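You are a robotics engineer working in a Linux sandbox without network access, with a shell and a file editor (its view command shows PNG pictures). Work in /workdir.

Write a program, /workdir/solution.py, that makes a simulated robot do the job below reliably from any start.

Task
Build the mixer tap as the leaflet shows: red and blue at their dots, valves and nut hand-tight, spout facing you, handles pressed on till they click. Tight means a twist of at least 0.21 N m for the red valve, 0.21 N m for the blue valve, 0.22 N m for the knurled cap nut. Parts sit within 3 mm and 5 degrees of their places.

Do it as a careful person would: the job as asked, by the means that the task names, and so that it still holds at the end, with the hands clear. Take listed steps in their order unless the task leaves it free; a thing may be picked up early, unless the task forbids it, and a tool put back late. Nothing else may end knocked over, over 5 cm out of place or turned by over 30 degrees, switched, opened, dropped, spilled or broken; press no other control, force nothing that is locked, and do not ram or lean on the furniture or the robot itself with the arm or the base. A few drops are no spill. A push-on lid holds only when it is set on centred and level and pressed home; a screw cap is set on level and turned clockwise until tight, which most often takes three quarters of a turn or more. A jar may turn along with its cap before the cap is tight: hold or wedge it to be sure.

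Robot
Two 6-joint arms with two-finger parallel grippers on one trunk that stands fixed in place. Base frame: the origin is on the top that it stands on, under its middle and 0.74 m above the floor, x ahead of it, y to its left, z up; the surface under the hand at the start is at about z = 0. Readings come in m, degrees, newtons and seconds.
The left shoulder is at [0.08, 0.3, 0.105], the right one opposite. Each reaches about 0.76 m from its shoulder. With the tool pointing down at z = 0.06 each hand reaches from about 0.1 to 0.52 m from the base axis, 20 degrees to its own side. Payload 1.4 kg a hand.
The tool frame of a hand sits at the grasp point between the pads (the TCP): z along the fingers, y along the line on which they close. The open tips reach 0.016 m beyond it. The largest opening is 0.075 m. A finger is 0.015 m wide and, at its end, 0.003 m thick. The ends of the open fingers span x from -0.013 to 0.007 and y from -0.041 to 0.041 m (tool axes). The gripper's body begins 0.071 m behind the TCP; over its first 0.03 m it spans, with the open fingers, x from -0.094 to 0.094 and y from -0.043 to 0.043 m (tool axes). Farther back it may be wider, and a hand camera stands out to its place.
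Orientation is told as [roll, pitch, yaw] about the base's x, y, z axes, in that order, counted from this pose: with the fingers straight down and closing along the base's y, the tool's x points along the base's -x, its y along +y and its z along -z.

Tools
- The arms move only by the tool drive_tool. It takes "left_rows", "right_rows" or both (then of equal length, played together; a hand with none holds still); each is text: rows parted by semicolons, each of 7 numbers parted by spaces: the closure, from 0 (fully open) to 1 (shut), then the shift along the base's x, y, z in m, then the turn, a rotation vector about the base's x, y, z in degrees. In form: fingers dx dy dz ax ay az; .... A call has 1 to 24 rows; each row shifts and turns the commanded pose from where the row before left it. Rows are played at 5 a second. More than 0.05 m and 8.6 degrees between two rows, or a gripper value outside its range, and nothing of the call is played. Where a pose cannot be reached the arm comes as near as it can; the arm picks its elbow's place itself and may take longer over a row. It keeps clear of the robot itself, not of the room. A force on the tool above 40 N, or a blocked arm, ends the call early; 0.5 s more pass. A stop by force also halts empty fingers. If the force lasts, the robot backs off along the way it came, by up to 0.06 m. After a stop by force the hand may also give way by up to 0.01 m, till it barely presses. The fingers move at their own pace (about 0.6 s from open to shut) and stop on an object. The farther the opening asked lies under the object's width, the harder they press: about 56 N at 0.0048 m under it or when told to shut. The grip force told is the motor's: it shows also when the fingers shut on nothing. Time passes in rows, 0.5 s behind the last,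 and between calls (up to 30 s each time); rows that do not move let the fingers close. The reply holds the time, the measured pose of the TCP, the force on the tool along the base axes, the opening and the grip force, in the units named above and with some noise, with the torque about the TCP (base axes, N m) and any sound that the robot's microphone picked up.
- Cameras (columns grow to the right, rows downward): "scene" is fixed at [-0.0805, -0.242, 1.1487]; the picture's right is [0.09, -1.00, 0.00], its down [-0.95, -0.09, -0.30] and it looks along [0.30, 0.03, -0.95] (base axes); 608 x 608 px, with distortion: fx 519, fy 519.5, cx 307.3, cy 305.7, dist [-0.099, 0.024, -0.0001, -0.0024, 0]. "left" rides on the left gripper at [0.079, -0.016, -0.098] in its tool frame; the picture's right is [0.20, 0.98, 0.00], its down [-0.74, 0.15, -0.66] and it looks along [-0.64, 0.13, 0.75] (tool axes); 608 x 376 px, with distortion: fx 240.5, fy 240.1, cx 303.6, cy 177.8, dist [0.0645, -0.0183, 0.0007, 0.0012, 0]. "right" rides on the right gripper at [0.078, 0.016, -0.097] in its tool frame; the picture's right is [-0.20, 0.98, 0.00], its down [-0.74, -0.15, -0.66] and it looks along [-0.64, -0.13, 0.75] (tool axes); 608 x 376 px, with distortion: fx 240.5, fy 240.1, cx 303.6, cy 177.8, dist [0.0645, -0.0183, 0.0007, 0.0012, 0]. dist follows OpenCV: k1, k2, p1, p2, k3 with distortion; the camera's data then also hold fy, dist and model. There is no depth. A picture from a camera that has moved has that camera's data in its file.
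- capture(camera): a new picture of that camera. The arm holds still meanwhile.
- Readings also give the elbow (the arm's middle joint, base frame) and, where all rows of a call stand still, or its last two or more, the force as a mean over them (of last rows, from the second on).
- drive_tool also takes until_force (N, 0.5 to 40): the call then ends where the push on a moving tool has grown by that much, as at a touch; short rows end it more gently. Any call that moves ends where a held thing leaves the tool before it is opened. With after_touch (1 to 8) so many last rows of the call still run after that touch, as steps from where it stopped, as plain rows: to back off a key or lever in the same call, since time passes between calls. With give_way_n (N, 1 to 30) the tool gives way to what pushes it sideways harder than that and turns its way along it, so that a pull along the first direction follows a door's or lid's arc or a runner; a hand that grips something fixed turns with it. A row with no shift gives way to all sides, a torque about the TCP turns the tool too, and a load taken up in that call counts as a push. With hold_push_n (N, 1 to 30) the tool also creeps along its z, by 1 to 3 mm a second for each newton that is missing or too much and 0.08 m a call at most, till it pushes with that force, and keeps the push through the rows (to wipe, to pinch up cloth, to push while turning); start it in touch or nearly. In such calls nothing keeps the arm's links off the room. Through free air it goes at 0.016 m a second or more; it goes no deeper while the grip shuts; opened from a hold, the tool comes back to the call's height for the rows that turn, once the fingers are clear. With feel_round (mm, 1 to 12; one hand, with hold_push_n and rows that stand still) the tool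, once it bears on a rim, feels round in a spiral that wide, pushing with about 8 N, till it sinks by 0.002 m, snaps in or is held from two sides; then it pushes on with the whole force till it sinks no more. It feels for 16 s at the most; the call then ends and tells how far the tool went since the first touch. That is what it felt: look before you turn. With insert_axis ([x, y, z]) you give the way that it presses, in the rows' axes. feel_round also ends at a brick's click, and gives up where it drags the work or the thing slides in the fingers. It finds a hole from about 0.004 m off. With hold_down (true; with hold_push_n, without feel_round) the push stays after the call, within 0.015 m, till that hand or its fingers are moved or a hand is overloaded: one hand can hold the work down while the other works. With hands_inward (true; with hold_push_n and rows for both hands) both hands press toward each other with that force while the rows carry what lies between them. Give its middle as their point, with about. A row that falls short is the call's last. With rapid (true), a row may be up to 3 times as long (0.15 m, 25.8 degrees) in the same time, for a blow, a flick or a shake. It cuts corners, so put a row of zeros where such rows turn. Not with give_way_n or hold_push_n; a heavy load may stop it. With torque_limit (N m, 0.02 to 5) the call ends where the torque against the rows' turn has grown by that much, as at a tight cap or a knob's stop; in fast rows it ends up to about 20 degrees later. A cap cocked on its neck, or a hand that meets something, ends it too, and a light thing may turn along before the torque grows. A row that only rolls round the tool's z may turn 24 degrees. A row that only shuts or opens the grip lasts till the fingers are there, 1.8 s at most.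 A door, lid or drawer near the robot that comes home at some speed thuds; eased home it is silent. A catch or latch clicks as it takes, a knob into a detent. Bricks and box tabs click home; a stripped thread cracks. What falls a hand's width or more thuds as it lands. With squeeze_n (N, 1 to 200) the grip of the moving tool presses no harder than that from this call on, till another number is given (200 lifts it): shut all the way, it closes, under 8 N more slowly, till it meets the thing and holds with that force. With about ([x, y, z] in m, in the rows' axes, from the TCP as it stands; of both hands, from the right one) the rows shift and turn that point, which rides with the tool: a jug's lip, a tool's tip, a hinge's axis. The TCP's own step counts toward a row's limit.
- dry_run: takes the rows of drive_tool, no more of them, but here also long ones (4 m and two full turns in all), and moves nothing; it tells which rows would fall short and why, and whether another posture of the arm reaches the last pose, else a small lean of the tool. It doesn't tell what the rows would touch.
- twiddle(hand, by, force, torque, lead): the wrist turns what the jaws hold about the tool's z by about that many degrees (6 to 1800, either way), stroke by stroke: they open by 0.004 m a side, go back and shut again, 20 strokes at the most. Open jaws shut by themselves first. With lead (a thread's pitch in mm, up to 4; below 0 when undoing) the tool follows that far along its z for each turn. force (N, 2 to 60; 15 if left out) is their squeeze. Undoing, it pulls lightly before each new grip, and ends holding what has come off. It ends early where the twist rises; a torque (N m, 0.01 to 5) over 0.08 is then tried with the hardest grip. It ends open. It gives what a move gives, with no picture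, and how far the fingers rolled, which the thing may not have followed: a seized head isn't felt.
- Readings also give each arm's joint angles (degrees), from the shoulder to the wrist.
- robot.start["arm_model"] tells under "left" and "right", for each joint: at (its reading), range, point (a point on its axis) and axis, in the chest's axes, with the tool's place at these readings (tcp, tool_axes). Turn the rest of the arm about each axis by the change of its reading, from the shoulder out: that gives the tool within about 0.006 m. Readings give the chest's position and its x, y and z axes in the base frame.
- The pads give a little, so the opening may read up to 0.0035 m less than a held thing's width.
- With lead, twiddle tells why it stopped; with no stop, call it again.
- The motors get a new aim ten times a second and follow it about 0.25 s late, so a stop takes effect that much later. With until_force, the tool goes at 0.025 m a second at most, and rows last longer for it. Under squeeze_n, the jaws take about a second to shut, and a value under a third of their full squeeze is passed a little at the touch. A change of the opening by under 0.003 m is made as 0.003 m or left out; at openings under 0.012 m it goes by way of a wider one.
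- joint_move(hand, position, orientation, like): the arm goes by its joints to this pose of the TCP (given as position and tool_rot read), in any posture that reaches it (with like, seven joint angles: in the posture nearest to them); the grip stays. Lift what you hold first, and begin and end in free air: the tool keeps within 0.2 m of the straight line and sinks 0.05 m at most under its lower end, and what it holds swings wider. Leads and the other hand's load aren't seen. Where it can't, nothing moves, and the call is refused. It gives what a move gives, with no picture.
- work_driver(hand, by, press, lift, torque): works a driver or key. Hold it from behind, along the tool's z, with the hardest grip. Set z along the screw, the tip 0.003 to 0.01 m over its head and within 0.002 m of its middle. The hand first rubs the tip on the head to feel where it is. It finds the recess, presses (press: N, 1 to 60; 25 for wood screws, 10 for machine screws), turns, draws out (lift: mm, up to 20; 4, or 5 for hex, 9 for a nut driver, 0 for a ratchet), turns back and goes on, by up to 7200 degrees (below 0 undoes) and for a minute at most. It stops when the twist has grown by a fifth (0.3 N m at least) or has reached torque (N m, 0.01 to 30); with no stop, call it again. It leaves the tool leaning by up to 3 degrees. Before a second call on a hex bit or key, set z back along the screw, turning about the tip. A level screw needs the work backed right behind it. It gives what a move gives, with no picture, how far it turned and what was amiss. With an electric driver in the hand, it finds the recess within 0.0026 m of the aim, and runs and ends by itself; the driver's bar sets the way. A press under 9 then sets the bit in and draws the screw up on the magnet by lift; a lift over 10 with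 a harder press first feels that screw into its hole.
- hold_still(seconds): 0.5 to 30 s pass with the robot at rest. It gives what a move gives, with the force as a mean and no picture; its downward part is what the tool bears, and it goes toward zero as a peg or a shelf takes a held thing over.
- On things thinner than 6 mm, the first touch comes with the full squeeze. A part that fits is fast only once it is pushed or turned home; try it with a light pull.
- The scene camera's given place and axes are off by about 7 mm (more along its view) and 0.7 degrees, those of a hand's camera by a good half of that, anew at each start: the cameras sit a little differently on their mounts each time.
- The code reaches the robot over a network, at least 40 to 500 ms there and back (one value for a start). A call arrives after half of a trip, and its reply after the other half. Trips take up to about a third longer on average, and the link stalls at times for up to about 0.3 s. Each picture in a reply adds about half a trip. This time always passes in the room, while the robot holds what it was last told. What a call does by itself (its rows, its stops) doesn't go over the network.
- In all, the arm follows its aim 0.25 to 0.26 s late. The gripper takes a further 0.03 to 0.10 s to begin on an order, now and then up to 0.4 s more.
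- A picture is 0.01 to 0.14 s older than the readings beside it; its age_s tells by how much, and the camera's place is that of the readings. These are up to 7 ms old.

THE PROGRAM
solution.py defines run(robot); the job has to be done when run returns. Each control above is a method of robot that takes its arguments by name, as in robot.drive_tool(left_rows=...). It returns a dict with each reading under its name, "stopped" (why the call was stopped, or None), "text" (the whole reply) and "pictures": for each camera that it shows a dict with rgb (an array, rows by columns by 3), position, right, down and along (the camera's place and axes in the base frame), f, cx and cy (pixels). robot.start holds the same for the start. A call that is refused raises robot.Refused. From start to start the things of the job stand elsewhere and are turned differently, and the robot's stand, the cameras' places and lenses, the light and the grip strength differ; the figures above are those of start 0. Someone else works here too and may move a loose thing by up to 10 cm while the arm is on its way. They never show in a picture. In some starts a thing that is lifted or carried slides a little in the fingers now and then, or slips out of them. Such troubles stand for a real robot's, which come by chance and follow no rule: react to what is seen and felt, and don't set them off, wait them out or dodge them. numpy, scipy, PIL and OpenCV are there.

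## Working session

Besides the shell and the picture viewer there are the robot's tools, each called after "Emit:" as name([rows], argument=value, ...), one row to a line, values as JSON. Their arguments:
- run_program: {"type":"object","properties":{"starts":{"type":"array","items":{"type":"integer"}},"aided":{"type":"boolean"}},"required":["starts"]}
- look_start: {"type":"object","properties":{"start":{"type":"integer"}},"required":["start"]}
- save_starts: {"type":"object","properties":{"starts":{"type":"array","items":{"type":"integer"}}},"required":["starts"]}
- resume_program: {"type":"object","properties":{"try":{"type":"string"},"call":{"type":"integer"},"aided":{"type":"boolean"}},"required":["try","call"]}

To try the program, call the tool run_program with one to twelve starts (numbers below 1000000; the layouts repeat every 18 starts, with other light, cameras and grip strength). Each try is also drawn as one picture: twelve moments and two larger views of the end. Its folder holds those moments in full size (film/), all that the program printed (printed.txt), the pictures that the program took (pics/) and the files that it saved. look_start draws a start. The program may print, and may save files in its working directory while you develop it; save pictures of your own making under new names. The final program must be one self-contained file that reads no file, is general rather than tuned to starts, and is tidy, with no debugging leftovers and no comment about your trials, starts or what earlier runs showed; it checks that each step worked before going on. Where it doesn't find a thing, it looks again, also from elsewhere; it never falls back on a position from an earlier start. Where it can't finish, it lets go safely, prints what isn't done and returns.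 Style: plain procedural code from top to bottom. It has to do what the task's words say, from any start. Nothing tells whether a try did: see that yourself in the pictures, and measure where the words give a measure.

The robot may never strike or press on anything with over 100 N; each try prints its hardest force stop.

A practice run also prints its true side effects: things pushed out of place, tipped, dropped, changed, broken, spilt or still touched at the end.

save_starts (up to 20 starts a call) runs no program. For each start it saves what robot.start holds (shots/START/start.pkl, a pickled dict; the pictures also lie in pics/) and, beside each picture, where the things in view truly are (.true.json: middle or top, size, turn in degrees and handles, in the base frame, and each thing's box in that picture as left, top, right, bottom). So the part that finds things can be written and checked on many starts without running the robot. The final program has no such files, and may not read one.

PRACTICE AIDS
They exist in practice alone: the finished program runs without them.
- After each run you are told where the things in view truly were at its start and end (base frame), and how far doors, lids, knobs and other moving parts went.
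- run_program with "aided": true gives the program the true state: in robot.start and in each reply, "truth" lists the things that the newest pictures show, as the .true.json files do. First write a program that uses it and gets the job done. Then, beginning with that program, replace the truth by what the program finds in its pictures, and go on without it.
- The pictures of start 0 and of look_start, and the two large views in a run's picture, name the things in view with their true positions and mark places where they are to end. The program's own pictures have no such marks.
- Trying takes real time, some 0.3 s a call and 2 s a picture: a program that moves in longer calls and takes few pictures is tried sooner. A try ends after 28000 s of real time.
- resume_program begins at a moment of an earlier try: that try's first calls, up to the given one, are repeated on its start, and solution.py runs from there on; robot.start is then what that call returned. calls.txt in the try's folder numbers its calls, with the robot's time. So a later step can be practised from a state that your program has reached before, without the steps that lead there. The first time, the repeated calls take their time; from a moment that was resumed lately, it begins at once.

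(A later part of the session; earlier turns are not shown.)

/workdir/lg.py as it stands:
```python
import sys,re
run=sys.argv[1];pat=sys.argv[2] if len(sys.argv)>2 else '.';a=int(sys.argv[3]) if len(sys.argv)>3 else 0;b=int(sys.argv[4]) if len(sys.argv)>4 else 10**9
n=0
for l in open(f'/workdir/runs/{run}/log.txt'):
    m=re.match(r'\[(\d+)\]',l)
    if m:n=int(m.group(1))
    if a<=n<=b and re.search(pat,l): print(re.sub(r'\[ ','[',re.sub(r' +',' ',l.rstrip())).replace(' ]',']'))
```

```bash
cd /workdir && cat src/i_steps.py src/j_run.py; cat dev_head.py off.py
```

```text
# ---------------------------------------------------------------- putting parts on the tap

def step(name, site, seat, entry, clear, stop, rest=None):
    """Heights of a part's foot: at its seat, where it meets its pin, over the pin's tip, and where it is let go.

    rest is where it then lies, if it has to be screwed or pressed to its seat.
    """
    return Record(kind=KINDS[name], site=np.array([*site, 0.0]), seat=seat, entry=entry, clear=clear, stop=stop,
                  rest=rest or seat)


POST = (0, 0)
STEPS = (
    [step("washer", at, SOCKET_TOP, BOSS_TOP, BOSS_TOP, SOCKET_TOP) for at in SOCKETS.values()]
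    + [step(colour + " valve", at, 70.2, BOSS_TOP, BOSS_TOP, 74.3, 75) for colour, at in SOCKETS.items()]
    + [step("shroud", at, 62.6, 89, 132, 62.6) for at in SOCKETS.values()]
    + [step("small ring", at, 109.5, 132, 132, 116) for at in SOCKETS.values()]
    + [step("large ring", POST, 62.6, POST_TOP, STUD_TOP, 72), step("spout", POST, 66.7, POST_TOP, STUD_TOP, 66.7),
       step("large ring", POST, 115.3, POST_TOP, STUD_TOP, 118), step("nut", POST, 118.5, STUD_TOP, STUD_TOP, 127, 127)]
    + [step(colour + " handle", at, 113.7, 132, 132, 120, 115) for colour, at in SOCKETS.items()])
SPOUT_STEP, NUT_STEP = STEPS[9], STEPS[11]
PECKS = 1.1 * np.array([(0, 0), (0, 0), (1, 0), (-1, 0), (2, 0), (-2, 0), (0, 1), (0, -1), (3, 0), (-3, 0), (1, 1), (-1, -1)])
SPOUT_YAWS = 180 + np.array([0, -15, 15, -30, 30, -45, 45, -60, 60])


def part_pose(job, height, yaw=180):
    return shift(job.site + height * UP) @ spin(2, yaw)


def goal_poses(job):
    return part_pose(job, job.stop, SPOUT_YAWS if job.kind.symmetry == 1 else np.arange(0, 360, 10))


def hover_height(job):
    return job.clear + 12 - job.stop


def assembly(without=None):
    """The outline of the tap with the parts that are on it."""
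    forms = [(TAP, np.eye(4))] + [(item.kind.form, item.pose) for item in S.things if item.fitted and item is not without]
    return Record(edges=np.concatenate([moved_lines(form.edges, pose) for form, pose in forms]),
                  sides=np.concatenate([moved_lines(form.sides, pose) for form, pose in forms]),
                  solids=np.concatenate([moved_solids(form.solids, pose) for form, pose in forms]))


def locate_tap(view, job, item):
    """Where the tap seems to be from here, by the arm's readings; the item may hide some of it."""
    form, hiding = assembly(item), moved_solids(item.kind.form.solids, item.pose)
    pose, _ = best_pose(view, form, shift(grid(*[np.arange(-6, 6.1)] * 2, (-3, 0, 3))), hiding)
    found = fit([view], form, pose, [1.5, 1.5, 1.5, 3, 3, 2], shift(job.site + job.entry * UP), hiding, np.eye(4))
    note("tap", found.match, found.count, found.x)  #D
    keep(view, "tap", [("tap", found.pose)])  #D
    return found.pose if found.match > 0.4 and found.count > 40 else np.eye(4)


def sight(job):
    """Looks at the held part and the tap; returns where the tap seems to be."""
    view = look()
    S.held.pose = view.tool @ S.hold
    tap = locate_tap(view, job, S.held)
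    measure_hold(view, moved_solids(assembly(S.held).solids, tap))
    assist(view, tap)  #D
    return tap


def held_pose(tap):
    """The held part's pose in the tap's frame."""
    return inverse(tap) @ tool() @ S.hold


def line_up(job, tap, height, yaw, offset, across, tries):
    """Holds the part upright with its foot at this height over its place."""
    settle(tap @ shift(offset) @ part_pose(job, height, yaw) @ inverse(S.hold), origin(S.hold), across, 2, tries)


def insert(job):
    """Lowers the held part onto its pin or into its hole, and tries a little aside where it meets the edge."""
    place = placing_pose(goal_poses(job), hover_height(job))
    yaw = yaw_of(place @ S.hold)
    travel(joints_for(lifted(place, hover_height(job))))
    tap = sight(job)
    line_up(job, tap, job.clear + 6, yaw, np.zeros(3), 1.5, 2)
    ahead = unit((job.site - origin(tool() @ CAMERA_MOUNT)) * [1, 1, 0])
    inside = max(job.entry - 6, job.stop + 1.5)
    for along, aside in PECKS:
        offset = along * ahead + aside * np.cross(UP, ahead)
        if job.clear > job.entry:
            line_up(job, tap, job.entry + 5, yaw, offset, 1.5, 2)
        tap = sight(job)
        line_up(job, tap, job.entry + 3, yaw, offset, 0.6, 4)
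        note("peck", along, aside, origin(held_pose(tap)) - job.site - job.entry * UP)  #D
        lower(held_pose(tap)[2, 3] - max(inside - 2.5, job.stop - 1.5), 5)
        note("pecked", origin(held_pose(tap)) - job.site - job.entry * UP, "inside", inside - job.entry)  #D
        if held_pose(tap)[2, 3] < inside:
            lower(held_pose(tap)[2, 3] - job.stop - 5, 7, 8)
            lower(held_pose(tap)[2, 3] - job.stop + 3 * (job.kind.height > 6), 6)
            tap = sight(job)
            note("inserted", origin(held_pose(tap)) - job.site, tilt(held_pose(tap)))  #D
            if held_pose(tap)[2, 3] < max(job.entry - 4, job.stop + 4):
                S.held.fitted = job
                let_go(max(job.clear + FINGER_TIP + 10 - tool()[2, 3], 20))
                return
        nudge(max(job.entry + 9 - held_pose(tap)[2, 3], 9) * UP)
    raise Failed("the %s did not go into its place" % job.kind.name)


def centre_ring(job, item):
    """Pinches a ring lightly across its last grip, so that it drops over the edge that it may hang on."""
    level, width, _ = job.kind.grips[0]
    across = azimuth(-tool()[:3, 0]) + np.array([90, -90, 75, -75, 105, -105, 60, -60])
    poses = np.concatenate([part_pose(job, job.seat, across) @ grasp((level, width, 4), lean) for lean in range(-20, 31, 5)])
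    costs = place_costs(poses, 22, (level, width + 4), nearby(obstacles(item), job.site))
    costs += np.resize(abs(wrap(2 * (across - across[0]))) / 30, len(poses))
    note("pinch", costs.min(), joints_for(poses[costs.argmin()]))  #D
    if np.isfinite(costs.min()):
        set_opening(width + 12)
        travel(joints_for(lifted(poses[costs.argmin()], 22)))
        settle(locate_tap(look(), job, item) @ poses[costs.argmin()], FINGER_TIP * UP, 0.7, 1, 4)
        set_opening(0, squeeze_n=5)
        note("pinched", S.opening)  #D
        set_opening(width + 12)
        withdraw(25)


def measure_fitted(job, item):
    """Measures how a part sits on the tap; returns where the tap seems to be and how well the part shows."""
    view, sort = look(), job.kind
    tap = locate_tap(view, job, item)
    hiding = moved_solids(assembly(item).solids, tap)
    yaw = yaw_of(item.pose)
    turns = spin(2, np.arange(-14, 14.1, 1.5) if sort.symmetry else [0])
    near = shift(grid(*[(-1, 0, 1)] * 2, [0]))
    poses = [best_pose(view, sort.form, ((tap @ near @ part_pose(job, z, yaw))[:, None] @ turns).reshape(-1, 4, 4), hiding)
             for z in np.arange(job.seat - 3, job.clear + 3, 1.0)]
    pose = max(poses, key=lambda best: best[1])[0]
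    lean = 1 if sort.symmetry == 1 else 4
    found = fit([view], sort.form, pose, [lean, lean, 3, 0.7, 0.7, 1.5], None, hiding, None, (2, 1.5, 1.5))
    item.pose = inverse(tap) @ scored(view, sort, found, hiding).pose
    note("fitted", sort.name, found.score, found.match, found.share, origin(item.pose) - job.site - job.seat * UP, "tilt", tilt(item.pose), "yaw", yaw_of(item.pose))  #D
    keep(view, "fitted", [(sort.name, found.pose)])  #D
    truth_of(item)  #D
    return tap, found.score


def look_from(place, points):
    """Brings the camera as near to a place as it can get with these points in its picture."""
    q = lookouts()
    seen, _, eyes = in_sight(q, points)
    travel(q[np.argmin(length(origin(eyes) - place) + 600 * (1 - seen.mean(1)) + 0.1 * abs(q - S.q).max(1))])


def check_seat(job, item):
    """Makes sure, from a second side if need be, that a part lies level and low enough on its place."""
    for side in (None, (-110, 0, 240), (-60, 90, 240)):
        if side:
            look_from(job.site + side, job.site + grid((-30, 30), (-30, 30), (job.seat, job.clear)))
        _, score = measure_fitted(job, item)
        off = origin(item.pose) - job.site - job.rest * UP
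        if score > 0.25 and length(off[:2]) < 3.5 and off[2] < 5 and tilt(item.pose) < 7:
            return
    item.fitted = False
    if score < 0.25:
        forget(item)
    raise Failed("the %s does not sit in its place" % job.kind.name)


# ---------------------------------------------------------------- screwing, swivelling and pressing

TIGHT = 0.45  # N m as the motors tell it: the twist that is asked for, and the joints' friction on top
TUBE_GRIP = np.array([92, 0, 62])


def plan_strokes(job, item):
    """The pose of the hand, on the part, from which it can turn it farthest, and that angle."""
    grip, best = job.kind.grips[0], None
    headings = bearing(job.site) + np.arange(90, -106, -5)
    blocks = nearby(obstacles(item), job.site)
    for lean in (0, 5, 10, 15, 20, 26, 32, 40):
        poses = part_pose(job, (job.seat + job.stop) / 2, headings) @ grasp(grip, lean)
        good = np.isfinite(pose_costs(poses, 6, grip[1] + 12, blocks)) & (abs(joints_for(poses)[:, 5]) < 106)
        for usable, run_of in itertools.groupby(range(len(good)), good.__getitem__):
            places = list(run_of)
            if usable and len(places) > 7 and (best is None or len(places) - 0.4 * lean > best[0]):
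                best = len(places) - 0.4 * lean, poses[places[0]], 5.0 * (len(places) - 4)
    if best is None:
        raise Failed("there is no room to turn the %s" % job.kind.name)
    return best[1:]


def turn(centre, angle, step, **options):
    """Turns the hand about an upright axis; counterclockwise from above."""
    angles = np.linspace(0, angle, int(abs(angle) / step) + 2)
    path = joints_for(shift(centre) @ spin(2, angles) @ shift(-centre) @ tool())
    return play(path[:np.argmax(np.r_[np.isnan(path).any(1), True])], **options)


def turned_from(pose):
    """How far the hand has turned clockwise from a pose."""
    return (yaw_of(pose @ inverse(tool())) + 60) % 360 - 60


def stroke_down(centre, stroke):
    """Turns the gripped part clockwise, by small steps once it resists; tells whether it got tight."""
    start, twists = tool(), [0.0]
    if turn(centre, -stroke, 6, torque_limit=0.25):
        return False
    while turned_from(start) < stroke and len(twists) < stroke / 2 and S.opening > 5:
        turn(centre, -3, 4)
        twists.append(S.reading["right_moment"][2])
        if min(twists[-2:]) > TIGHT:
            note("twists", twists[-12:])  #D
            return True
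    note("twists", len(twists), max(twists))  #D
    return False


def screw_down(job, item):
    """Turns a part clockwise, stroke by stroke, until it is tight."""
    start, stroke = plan_strokes(job, item)
    level, width, reach = job.kind.grips[0]
    note("strokes", stroke, 180 - tilt(start), joints_for(start))  #D
    set_opening(width + 12)
    travel(joints_for(raised(start, job.kind.height - level + reach + 10)))
    for _ in range(int(3200 / stroke)):
        tap = locate_tap(look(), job, item)
        centre = carry(tap, job.site)
        settle(tap @ start, np.zeros(3), 1, 1, 3)
        set_opening(0, squeeze_n=200)
        if abs(S.opening - width) > 4:
            raise Failed("the %s was not gripped" % job.kind.name)
        nudge(-1.5 * UP)
        tight = stroke_down(centre, stroke)
        note("stroke", turned_from(tap @ start), tight, S.opening, S.reading["right_moment"], origin(inverse(tap) @ tool()) - job.site)  #D
        set_opening(width + 12)
        if tight:
            withdraw(job.kind.height - level + reach + 10)
            item.pose = part_pose(job, job.seat)
            return
        turn(centre, turned_from(tap @ start), 7.5)
    raise Failed("the %s did not get tight" % job.kind.name)


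def aim_spout(job, item, slack):
    """Swivels the spout until it faces the robot; tells whether it had to be moved."""
    for tries in range(5):
        look_from(carry(item.pose, [70, 0, 220]), carry(item.pose, [(x, 0, z) for x, z in TUBE_PATH] + [(-25, 0, 50)]))
        tap, score = measure_fitted(job, item)
        off = wrap(180 - yaw_of(item.pose))
        item.pose = part_pose(job, job.seat, 180 - off)
        if score > 0.25 and abs(off) < slack:
            return tries > 0
        holds = np.array([shift(TUBE_GRIP) @ spin(2, heading) @ grasp((0, 15, 7), lean)
                          for heading in (0, 180) for lean in range(-30, 41, 10)])
        blocks = nearby(obstacles(item), job.site) + blocks_of(item)[:1]
        costs = sum(place_costs(pose @ holds, 30, (0, 30), blocks) for pose in (item.pose, part_pose(job, job.seat)))
        if score < 0.25 or not np.isfinite(costs.min()):
            break
        start, goal = (tap @ pose @ holds[costs.argmin()] for pose in (item.pose, part_pose(job, job.seat)))
        set_opening(34)
        travel(joints_for(lifted(start, 30)))
        settle(start, np.zeros(3), 1.5, 1.5, 3)
        set_opening(0, squeeze_n=20)
        turn(carry(tap, job.site), off, 1.5)
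        settle(goal, np.zeros(3), 1, 5, 3)
        note("swivelled", off, S.opening, S.reading["right_force"])  #D
        set_opening(34)
        withdraw(35)
        item.pose = part_pose(job, job.seat)
    raise Failed("the spout does not face the robot")


def press_home(job, item):
    """Presses on a handle's cap with the shut fingers until it clicks."""
    blocks = nearby(obstacles(item), job.site)
    top = job.seat + job.kind.height + 2
    poses = np.array([part_pose(job, top, bearing(job.site)) @ grasp((0, 0, 0), lean) for lean in range(10, 41, 5)])
    pose = poses[np.argmax(np.isfinite(pose_costs(poses, 10, 0, blocks)))]
    set_opening(0, squeeze_n=20)
    travel(joints_for(raised(pose, 25)))
    settle(lifted(locate_tap(look(), job, item) @ pose, 4), FINGER_TIP * UP, 1, 2, 3)
    for pushes in range(1, 21):
        went = nudge(-7 * UP, 3.6)
        note("press", carry(tool(), FINGER_TIP * UP) - job.site, S.reading["right_force"], said())  #D
        clicked = any(sound in S.reading["text"] for sound in ("snap", "click"))
        if clicked or not went or S.reading["right_force"][2] > 36:
            break
    nudge(7 * pushes * went * UP)
    withdraw(40)
    set_opening(50)
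    if not clicked:
        raise Failed("the %s did not click" % job.kind.name)


# ---------------------------------------------------------------- the whole job

def move_aside(plan):
    take(plan)
    put_down(alike(plan.item.kind, plan.goal))


def find_missing(sorts):
    """Looks the table over again, and from close by where a part was lost, until parts of these kinds are known."""
    for radius in (110, 200, 300):
        if any(missing(sort) for sort in sorts):
            take_stock(survey(np.zeros(3), 1000, 14) + survey(S.lost_at, radius, 5))
    return not any(missing(sort) for sort in sorts)


def prepare():
    """Moves the parts that can't go straight to their places, or that the growing tap would shield."""
    find_missing(KINDS.values())
    for item in [item for item in S.things if item.kind.name in KINDS]:
        last = max(i for i, job in enumerate(STEPS) if job.kind is item.kind)
        coming = [b for job in STEPS[:last] for b in blocks_of(thing(job.kind, part_pose(job, job.seat)))]
        direct = [plan.cost for plan in fitting_plans(item, item.pose, STEPS[last], coming)] + [np.inf]
        note("prepare", item.kind.name, direct[0])  #D
        if direct[0] > 9 and item.kind.height > 6:
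            plans = moving_plans(item, STEPS[last], coming)
            if plans and plans[0].cost < direct[0] + 2:
                move_aside(plans[0])


def fetch(job):
    """Gets a part for the step into the hand, in a grasp that can bring it to its place."""
    if not known(job.kind.name) and not find_missing([job.kind]) and not known(job.kind.name):
        raise Failed("the %s was not found" % job.kind.name)
    for _ in range(4):
        items = known(job.kind.name)
        direct = [plan for item in items for plan in fitting_plans(item, item.pose, job)[:1]]
        easy = any(plan.cost < 12 for plan in direct)
        moves = [] if easy else [plan for item in items for plan in moving_plans(item, job)[:1]]
        if not direct + moves:
            forget(items[0])
            break
        plan = min(direct + moves, key=lambda plan: plan.cost + 2 * (plan in moves))
        if plan in direct:
            take(plan)
            return
        move_aside(plan)
    raise Failed("the %s can't be taken where it is" % job.kind.name)


def fitted_by(job):
    return next((item for item in S.things if item.fitted is job), None)


def fit_part(job):
    """Does one step of the leaflet, or what is left of it."""
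    if not fitted_by(job) and missing(job.kind) and length((S.lost_at - job.site)[:2]) < 15:
        S.things.append(thing(job.kind, part_pose(job, job.rest), job))
        S.lost_at = job.site - [20, 0, 0]
        check_seat(job, fitted_by(job))
    if not fitted_by(job):
        find_missing(KINDS.values())
        fetch(job)
        insert(job)
        if job.kind.height < 6 and job.stop > job.entry - 4:
            centre_ring(job, fitted_by(job))
        check_seat(job, fitted_by(job))
    item = fitted_by(job)
    item.pose = part_pose(job, job.rest, yaw_of(item.pose))
    if job.kind.name.endswith(("valve", "nut")):
        screw_down(job, item)
    if job is SPOUT_STEP:
        aim_spout(job, item, 4)
    if job is NUT_STEP:
        keep_spout_aimed()
    if job.kind.name.endswith("handle"):
        press_home(job, item)
    item.pose = part_pose(job, job.seat, yaw_of(item.pose))


def keep_spout_aimed():
    """Swivels the spout back if it has been turned, and then makes sure that the nut is still tight."""
    for _ in range(3):
        if not aim_spout(SPOUT_STEP, fitted_by(SPOUT_STEP), 2.5):
            return
        screw_down(NUT_STEP, fitted_by(NUT_STEP))


def persist(action, *arguments):
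    """Does something, and when it goes wrong frees the hand and tries again."""
    S.tried = []
    for tries in range(10):
        try:
            if tries:
                free_hand()
            return action(*arguments)
        except Failed as problem:
            print("Trouble:", problem)
            note("TROUBLE", problem)  #D
    raise Failed("it went wrong too often")


def get_ready():
    """Finds the tap, learns the arm's errors and finds the parts."""
    raise_hands()
    views = calibrate() + survey(np.zeros(3), 1000, 14)
    checkpoint("cal")  #D
    take_stock(views)
    S.unknown = 0
    checkpoint("det")  #D


def begin(robot):
    S.robot, S.closure, S.held, S.lost_at, S.things, S.clutter = robot, 0.0, None, np.zeros(3), [], []
    S.unknown, S.leaflet, S.table_tone = 85, leaflet_blocks(shift([190, 0, 0]), 330), 0
    S.chance = np.random.default_rng(0)
    take_reading(robot.start)


def park():
    free_hand()
    set_opening(75)
    travel(HIGH_POSTURES[1] + [S.q[0], 0, 0, 0, 0, 0])


# ---- development harness
import pickle,time,traceback,os,io,base64,zlib
np.set_printoptions(precision=2,suppress=True,linewidth=220)
LOG=io.StringIO()
def note(*a):
    print('[%d]'%getattr(getattr(S,'robot',None),'count',0),*[round(float(x),2) if isinstance(x,(float,np.floating)) else x for x in a],file=LOG)
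class Spy:
    def __init__(s,robot,count=0): s._r=robot;s.count=count;s.start=robot.start;s.Refused=robot.Refused;s.log=[];s.truth=robot.start.get('truth')
    def __getattr__(s,name):
        def f(**kw):
            r=getattr(s._r,name)(**kw);s.count+=1
            if r.get('truth'): s.truth=r['truth']
            l={k:v for k,v in r.items() if k!='pictures'};l['pictures']={k:{a:b for a,b in c.items() if a!='rgb'} for k,c in (r.get('pictures') or {}).items()}
            s.log.append(dict(n=s.count,name=name,kw=kw,reply=l,errors=getattr(S,'errors',None),foot=getattr(S,'foot_guess',None)));return r
        return f
class Pk(pickle.Pickler):
    def persistent_id(s,o):
        if isinstance(o,Record) and hasattr(o,'grips'): return ('kind',o.name)
        if isinstance(o,Record) and hasattr(o,'seat'): return ('job',STEPS.index(o))
        if o is Record: return ('cls','')
class Un(pickle.Unpickler):
    def persistent_load(s,p): return Record if p[0]=='cls' else STEPS[p[1]] if p[0]=='job' else {**KINDS,'tray':TRAY,'rest':REST}[p[1]]
def checkpoint(name):
    d={k:v for k,v in vars(S).items() if k!='robot'}
    d['reading']={k:v for k,v in d['reading'].items() if k!='pictures'}
    v=d.get('open_view')
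    if v: d['open_view']=Record(free=v.free,lens=v.lens,dist=v.dist)
    with open('cp_%s.pkl'%name,'wb') as f: Pk(f).dump((S.robot.count,d))
    note('checkpoint',name)
def dev_run(robot,body,state=None):
    t0=time.time();c0=time.process_time();count=0;S.clutter=[];S.lost_at=np.zeros(3);S.tried=[];S.chance=np.random.default_rng(0)
    if state: count,d=Un(io.BytesIO(zlib.decompress(base64.b64decode(state)))).load();vars(S).update(d)
    spy=Spy(robot,count);S.robot=spy
    try: body(spy)
    except Exception: e=traceback.format_exc();note(e);print(e[-900:])
    finally:
        print('calls',spy.count,'real %.0f cpu %.0f'%(time.time()-t0,time.process_time()-c0))
        pickle.dump(spy.log,open('calls.pkl','wb'));open('log.txt','w').write(LOG.getvalue());pickle.dump(KEPT,open('kept.pkl','wb'))
KEPT=[]
def keep(view,tag,items):
    KEPT.append(dict(call=view.call,tag=tag,items=items,hold=getattr(S,'hold',None),truth=S.robot.truth,held=S.held.kind.name if S.held else None,things=[(i.kind.name,i.pose,bool(i.fitted)) for i in S.things]))

exec(open('/workdir/dev_truth.py').read())
ASSIST=False
def said(): return [l for l in S.reading['text'].split('\n') if not l.startswith(('left','right','chest','t:'))]
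def truth_near(sort,pose):
    est=carry(pose,sort.middle if sort.name!='spout' else SPOUT_MID);T=[t for t in truth_things(S.robot.truth or []) if t[0]==sort.name]
    return est,(min(T,key=lambda t:length(t[1]-est)) if T else None)
def truth_of(item):
    est,t=truth_near(item.kind,item.pose)
    if t: note('   TRUE',t[1],'est-true',est-t[1],'tilt',t[3],'yaw',t[2])
def assist(view,tap):
    P=held_pose(tap);est,t=truth_near(S.held.kind,P)
    if t:
        ray=unit(est-origin(inverse(tap)@view.eye));d=(est-t[1])@ray
        note('   HELD est-true',est-t[1],'along ray %.1f'%d,'tilt %.1f true %s'%(tilt(P),t[3]))
        if ASSIST and S.held.kind.name!='spout': S.hold=inverse(view.tool)@tap@shift(-d*ray)@P
SPOUT_MID=[54,0,38]
# offline helpers: exec(open('off.py').read())
import mk,sys,json,glob
exec(compile(mk.core()+open('/workdir/dev_head.py').read(),'core','exec'))
from mont import mont
LOG=sys.stdout
def calls(run): return {c['n']:c for c in pickle.load(open(f'/workdir/runs/{run}/calls.pkl','rb'))}
def restore(run,name):
    S.held=None;S.things=[];S.unknown=85;S.leaflet=leaflet_blocks(shift([190,0,0]),330);S.table_tone=0;S.clutter=[];S.lost_at=np.zeros(3);S.tried=[];S.chance=np.random.default_rng(0)
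    n,d=Un(open(f'/workdir/runs/{run}/cp_{name}.pkl','rb')).load();vars(S).update(d);return n
def load_view(run,n,C=None):
    C=C or calls(run);k=n
    while 'right_position' not in C[k]['reply']: k-=1
    take_reading(C[k]['reply']);pic=dict(C[n]['reply']['pictures']['right']);fs=sorted(glob.glob(f'/workdir/runs/{run}/pics/*_right.png'),key=lambda f:int(f.split('/')[-1].split('_')[0]));sh=shots(C);pic['rgb']=cv2.imread(fs[len(fs)-len(sh)+sh.index(n)])[:,:,::-1]
    v=make_view(pic,S.q,S.opening);v.call=n;return v
def shots(C): return [n for n,c in C.items() if c['name']=='capture' and 'right' in c['reply']['pictures']]
def overlay(v,items,ctr=None,half=70,scale=4,gamma=.7,mask=False):
    im=((v.rgb/255.)**gamma*255).astype('uint8')
    if mask: im[v.free==0]//=2
    if ctr is None: o=np.zeros(2)
    else:
        m=np.clip(project(v,np.array(ctr,float)),-200,800).astype(int);o=m-half;im=np.pad(im,((400,600),(400,400),(0,0)))[o[1]+400:o[1]+400+2*half,o[0]+400:o[0]+400+2*half]
    im=cv2.resize(im,None,fx=scale,fy=scale,interpolation=cv2.INTER_CUBIC)
    for k,(form,pose,*scr) in enumerate(items):
        for u in (project(v,seen_outline(v,form,pose,scr[0] if scr else None)[0])-o+.5)*scale-.5: cv2.circle(im,(int(round(u[0])),int(round(u[1]))),1 if scale>1.5 else 0,[(0,255,0),(255,0,255),(0,255,255),(255,255,0)][k%4],-1)
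    return im
def kept(run,sel=lambda k:True,half=80,scale=2.5,cols=4,dots=True,out='v/a.png'):
    C=calls(run);ims=[];lab=[]
    for k in pickle.load(open(f'/workdir/runs/{run}/kept.pkl','rb')):
        if not sel(k): continue
        v=kept_view(run,k,C);items=[(assembly() if n=='tap' else KINDS[n].form,p) for n,p in k['items']]
        n,p=k['items'][0]
        ims.append(overlay(v,items*dots,None,scale=1.3)[:340] if n=='tap' and half<100 else overlay(v,items*dots,carry(p,[0,0,90] if n=='tap' else KINDS[n].middle),half,scale));lab.append('%d %s'%(k['call'],k['tag']))
    mont(ims,cols,out,lab)
def kept_view(run,k,C):
    if getattr(S,'tone_of',None)!=run:
        f=sorted(glob.glob(f'/workdir/runs/{run}/cp_*.pkl'));S.table_tone=Un(open(f[0] if 'cal' not in f[0] else f[1],'rb')).load()[1]['table_tone'] if f else np.array([.2,-.4,5]);S.tone_of=run
    S.errors=C[k['call']]['errors'];S.foot_guess=C[k['call']]['foot'];AK={**KINDS,'tray':TRAY,'rest':REST}
    S.things=[Record(kind=AK[n],pose=p,fitted=f) for n,p,f in k['things']];return load_view(run,k['call'],C)
def fit_dims(build,x0,obs,free=None,reaches=(4,3,2,1.5,1.5,1.2,1.2),sx=1.0):
    """obs: list of [view,pose,spread,hiding]; joint fit of dimensions and poses"""
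    x=np.array(x0,float);free=list(range(len(x))) if free is None else free;pri=[o[1] for o in obs]
    for reach in reaches:
        H=np.eye(len(free))/sx**2;g=(np.array(x0,float)-x)[free]/sx**2;form=build(x);res=[]
        for o,p0 in zip(obs,pri):
            v=o[0];f=fit([v],form,o[1],o[2],None,o[3],p0,(reach,reach));o[1]=f.pose
            P,W=seen_outline(v,form,f.pose,o[3])
            if len(P)<8: continue
            uv,n=normals(v,P,W);gap,w=nearest_edges(v,uv,n,reach);res+=list(gap[w>.5]);w=w/(1+(3*gap/reach)**2)/.6
            J=[]
            for i in free:
                y=x.copy();y[i]+=.002;Q=seen_outline(v,build(y),f.pose,o[3])[0]
                d=length(P[:,None]-Q[None]);k=d.argmin(1);J.append(((project(v,Q[k])-uv)*n).sum(1)/.002*(d.min(1)<.02))
            piv=shift(origin(f.pose));K=((project(v,carry(piv@motion(.01*np.eye(6))@inverse(piv),P))-uv)*n).sum(2)/.01
            J=np.array(J);A=np.linalg.inv((K*w)@K.T+np.diag(1/np.array(o[2],float)**2));B=(J*w)@K.T
            H+=(J*w)@J.T-B@A@B.T;g+=J@(w*gap)
        x[free]+=np.linalg.solve(H,g)
    print('dims',x,'sd',np.sqrt(np.diag(np.linalg.inv(H))),'median gap',np.median(np.abs(res)).round(2),len(res));return x
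```

```bash
cd /workdir && export OMP_NUM_THREADS=1 && ls runs | tail -12 && python lg.py 027_start39 '.' 60 175 | cut -c1-190 | head -150
```

```text
025_start30
025_start31
027_start19
027_start25
027_start32
027_start33
027_start34
027_start35
027_start38
027_start39
028_start3
LAY
[60] inspect blue valve 0.62 0.66 0.88 0.72 [0.01 -0.02 -0.59 0.52 0.64 0.83]
[61] settle [0.8 0.32 3.59] [-0.1, -0.2, -0.7]
[62] settle [-0.64 0.04 -0.91] [0.9, 0.9, 0.6]
[63] settle [-0.03 -0.23 -2.31] [-1.9, -2.4, -0.1]
[64] settle [-0.67 -0.09 -1.63] [-0.9, -0.5, -0.8]
[65] settle [0.35 0.32 0.36] [0.0, -0.5, -0.2]
[66] gripped 29.6 54.4 [1. -0.19 10.27]
[68] hold blue valve 0.64 0.79 0 [-0.13 -1.06 -0.12 0.18 -0.46 0.6] 29.6
[71] hold blue valve 0.69 0.79 0 [0.03 -0.02 0.03 -0.07 0.05 0.29] 29.6
[72] settle [-0.17 -0.17 1.97] [0.3, 0.5, 0.4]
[73] lower 3.0 3.0 [-0.3, 0.0, 0.0]
[74] lower 6.0 6.28 [-0.4, 0.3, -0.3]
[75] lower 9.0 9.19 [-1.0, 1.3, -0.2]
[76] lower 12.0 10.18 [-0.2, 0.0, 2.5]
[77] lower 14.62 10.37 [-0.2, 0.7, 5.9]
[78] lower 17.04 10.28 [0.5, 0.2, 8.1]
[81] prepare large ring 3.42
[81] prepare large ring 5.01
[81] prepare small ring 2.86
[81] prepare small ring 4.17
[81] prepare washer 2.51
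[81] prepare washer 2.46
[81] prepare spout 1.92
[81] prepare red handle 7.21
[81] prepare blue handle 2.66
[81] prepare shroud 1.59
[81] prepare shroud 1.67
[81] prepare nut 2.77
[81] checkpoint prep
[81] === STEP 0 washer
[81] take washer lean 15 cost 2.46 (2.5, 34, 3.5) 5.5 [66.12 36.74 76.11 52.29 95.98 27.19]
[85] inspect washer 0.85 0.85 0.95 0.68 [-0.07 0.14 0.8 0.4 0.42 -1.04]
[86] settle [0.07 3.22 1.18] [0.1, -0.7, 0.5]
[87] settle [-1.02 -1.14 -3.69] [1.1, 2.5, 1.3]
[88] inspect washer 0.85 0.85 0.93 0.67 [-0.08 0.12 0.48 0.11 0.31 0.15]
[89] settle [0.27 0.09 2.14] [-0.8, -2.1, -1.1]
[90] settle [0.49 0.46 2.54] [-0.2, -2.8, 0.9]
[91] settle [-0.55 -0.15 -0.57] [0.4, 1.7, 0.3]
[92] gripped 32.8 6.4 [1.09 -0.25 11.09]
[94] hold washer 0.95 0.98 0 [0.27 -0.26 -0.33 -1.59 -0.19 0.3] 32.8
[96] tap 0.87 231 [-0.15 0.04 -0.15 0.03 -0.56 -0.51]
[96] hold washer 0.81 0.96 0 [0.04 -0.24 -0.05 0.07 -0.11 0.44] 32.8
[96] HELD est-true [1.97 1.9 -2.4] along ray 3.6 tilt 1.1 true 1
[97] settle [-1.32 0.75 0.27] [0.3, 0.3, 0.6]
[98] settle [0.2 -0.02 -1.21] [2.6, 2.3, 1.5]
[99] tap 0.86 229 [-0.05 -0. -0.26 0.55 -0.59 0.3]
[99] hold washer 0.66 0.53 0 [-0.3 -1. 0.36 4.77 0.21 2.49] 32.8
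[99] HELD est-true [1.66 0.54 -7.78] along ray 6.4 tilt 1.1 true 2
[100] settle [-0.09 -0.44 -0.32] [-1.6, -0.5, -0.5]
[100] peck 0.0 0.0 [-0.09 -0.44 2.68]
[101] lower 3.0 0.4 [0.7, -0.2, 1.0]
[102] lower 6.0 3.71 [0.3, -0.4, 0.7]
[103] lower 9.0 7.1 [0.4, 1.0, 0.5]
[103] pecked [-0.7 -0.34 -4.42] inside -2.1
[104] tap 0.77 209 [-0.18 0.1 -0.08 -0.36 0.17 -0.59]
[104] hold washer 0.66 0.7 0 [0.44 3.65 -0.51 -0.23 0.49 1.83] 32.8
[104] HELD est-true [2.06 2.24 -8.08] along ray 7.6 tilt 3.4 true 3
[104] inserted [0.95 0.14 80.42] 3.42
[106] pinch 1.43 [48.89 22.88 86.1 73.19 98.77 -78.88]
[109] tap 0.74 164 [-0.7 -0.17 0.54 -0.4 -0.19 -0.57]
[110] settle [-0.52 -0.76 0.93] [1.3, 1.1, 0.2]
[111] settle [-0.16 -1.33 -1.05] [-0.6, -0.6, 0.3]
[112] settle [0.47 -0.38 -0.74] [0.7, 0.2, 0.1]
[113] pinched 32.7
[116] tap 0.72 169 [-0.28 -0.43 0.28 -0.32 -0.86 -0.14]
[116] fitted washer 0.75 0.87 1.0 [-0.22 0.87 -0.89] tilt 2.03 yaw -0.17
[116] TRUE [0. 76. 84.] est-true [-0.23 0.96 -0.99] tilt 0 yaw -94.0
[116] checkpoint s1
[116] === STEP 1 washer
[116] take washer lean 10 cost 2.51 (2.5, 34, 3.5) 5.5 [59.51 30.6 86.09 58.19 94.09 51.25]
[120] inspect washer 0.87 0.87 0.91 0.89 [0.48 -0.49 -0.17 -0.96 -0.03 0.66]
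[121] settle [-0.56 0.24 -0.57] [2.2, 4.3, 0.7]
[122] inspect washer 0.88 0.88 0.96 0.87 [-0.84 -1.23 0.08 0.87 0.3 1.04]
[123] settle [-0.38 -0.1 0.2] [-1.3, -1.2, -0.2]
[124] settle [-0.26 0.41 1.6] [1.1, 2.4, 0.8]
[125] settle [-0.45 -0.11 0.11] [0.3, 0.0, 0.3]
[126] gripped 32.9 7.1 [0.9 0.04 11.68]
[128] hold washer 0.83 0.94 0 [0.08 -2.33 -0.08 0.6 -0.18 0.1] 32.9
[130] tap 0.89 359 [0.03 0.07 -0.03 0.36 0.1 -0.23]
[130] hold washer 0.82 0.98 0 [0.06 0.54 -0.06 -0.05 -0.01 0.03] 32.9
[130] HELD est-true [1.33 -0.47 -1.5] along ray 2.0 tilt 0.1 true 2
[131] settle [-1.21 -0.3 -3.02] [-0.9, 0.4, -0.6]
[132] settle [-0.67 0.18 -1.7] [-0.7, -0.3, -0.8]
[133] tap 0.88 326 [-0.1 0.23 -0.06 0.03 0.55 0.03]
[133] hold washer 0.59 0.7 0 [0.15 -0.98 -0.14 -0.03 -0.05 0.1] 32.9
[133] HELD est-true [1.76 -0.3 -1.52] along ray 2.3 tilt 0.9 true 2
[134] settle [0.74 -0.24 2.75] [-2.6, 0.0, -1.1]
[135] settle [1.03 0.12 0.52] [-0.3, -0.6, -0.5]
[136] settle [1.15 -0.05 0.52] [1.1, 0.7, 0.8]
[137] settle [-0.53 -0.09 0.61] [1.5, 0.1, 0.3]
[137] peck 0.0 0.0 [-0.53 -0.09 3.6]
[138] lower 3.0 2.81 [0.4, 0.7, 1.0]
[139] lower 6.0 4.91 [-0.5, 0.2, 1.1]
[140] lower 9.0 6.41 [-0.4, 0.8, 3.9]
[141] lower 11.59 6.5 [1.4, 0.4, 4.2]
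[141] pecked [-1.69 0.11 -2.9] inside -2.1
[142] lower 1.5 0.1 [0.8, 0.1, 6.7]
[143] lower 2.91 0.1 [1.5, 0.0, 7.6]
[144] lower 4.31 0.17 [1.6, 0.5, 8.5]
[145] tap 0.83 288 [-0.03 0.39 0.05 0.07 0.76 -0.57]
[145] hold washer 0.75 0.87 0 [0.11 -5.09 -0.09 -0.22 -0.06 -0.7] 32.8
[145] HELD est-true [0.94 -0.2 -1.32] along ray 1.6 tilt 5.5 true 6
[145] inserted [-1.83 -0.16 83.19] 5.46
[148] pinch 1.06 [19.25 6.99 103.43 69.52 84.08 -78.71]
[151] tap 0.84 316 [0.46 -0.32 0.23 0.5 1.13 -0.4]
[152] settle [-1.03 -0.36 0.84] [1.5, 0.6, 1.5]
[153] settle [-0.93 -0.26 0.64] [0.0, -0.6, -0.6]
[154] settle [0.65 0.56 0.17] [-0.9, -0.9, 0.7]
[155] settle [0.54 0.38 0.27] [0.3, -0.3, 0.7]
[156] pinched 37.3
[159] tap 0.83 319 [0.18 -0.27 0.1 0.27 0.77 -0.09]
[159] fitted washer 0.41 0.54 0.75 [-0.95 1.09 -2.59] tilt 2.68 yaw -0.05
[159] TRUE [-5. -76. 85.] est-true [4.08 1.2 -3.69] tilt 18 yaw -93.0
[159] checkpoint s2
[159] === STEP 2 red valve
[159] take red valve lean 20 cost 1.54 (26, 30, 5) 5.5 [58.5 38.67 70.96 49.48 88.68 0.58]
[162] inspect red valve 0.69 0.69 0.88 0.92 [-0.1 0.09 -0.25 -1.34 0.29 -0.11]
[163] settle [2.65 2.48 3.47] [1.6, 1.4, 1.5]
[164] settle [-0.06 -0.09 -2.77] [2.0, 4.1, 0.9]
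[165] inspect red valve 0.54 0.54 0.76 0.89 [-0.14 -0.17 -2.07 0.69 0.17 1.1]
[166] settle [0.47 0.38 2.28] [0.5, 0.2, 1.5]
[167] settle [-0.12 -0.74 -2.81] [2.8, 3.3, 0.9]
[168] settle [-0.62 -1.78 -3.21] [0.0, -0.5, -0.2]
[169] settle [0.15 -0.18 0.58] [-0.4, -1.9, -0.5]
[170] gripped 29.6 53.6 [0.64 0.23 10.56]
[172] hold red valve 0.6 0.83 0 [-0.18 2.97 0.28 1.59 -0.15 1.09] 29.6
[174] tap 0.9 226 [0.15 0.03 0.18 0.02 -0.6 -0.41]
[174] hold red valve 0.53 0.83 0 [-0.26 1.33 0.42 0.17 0.06 -0.38] 29.6
[174] HELD est-true [1.48 0.55 0.18] along ray 1.3 tilt 1.2 true 2
[175] settle [-0.21 0.71 -3.63] [1.5, 1.2, 0.3]
```

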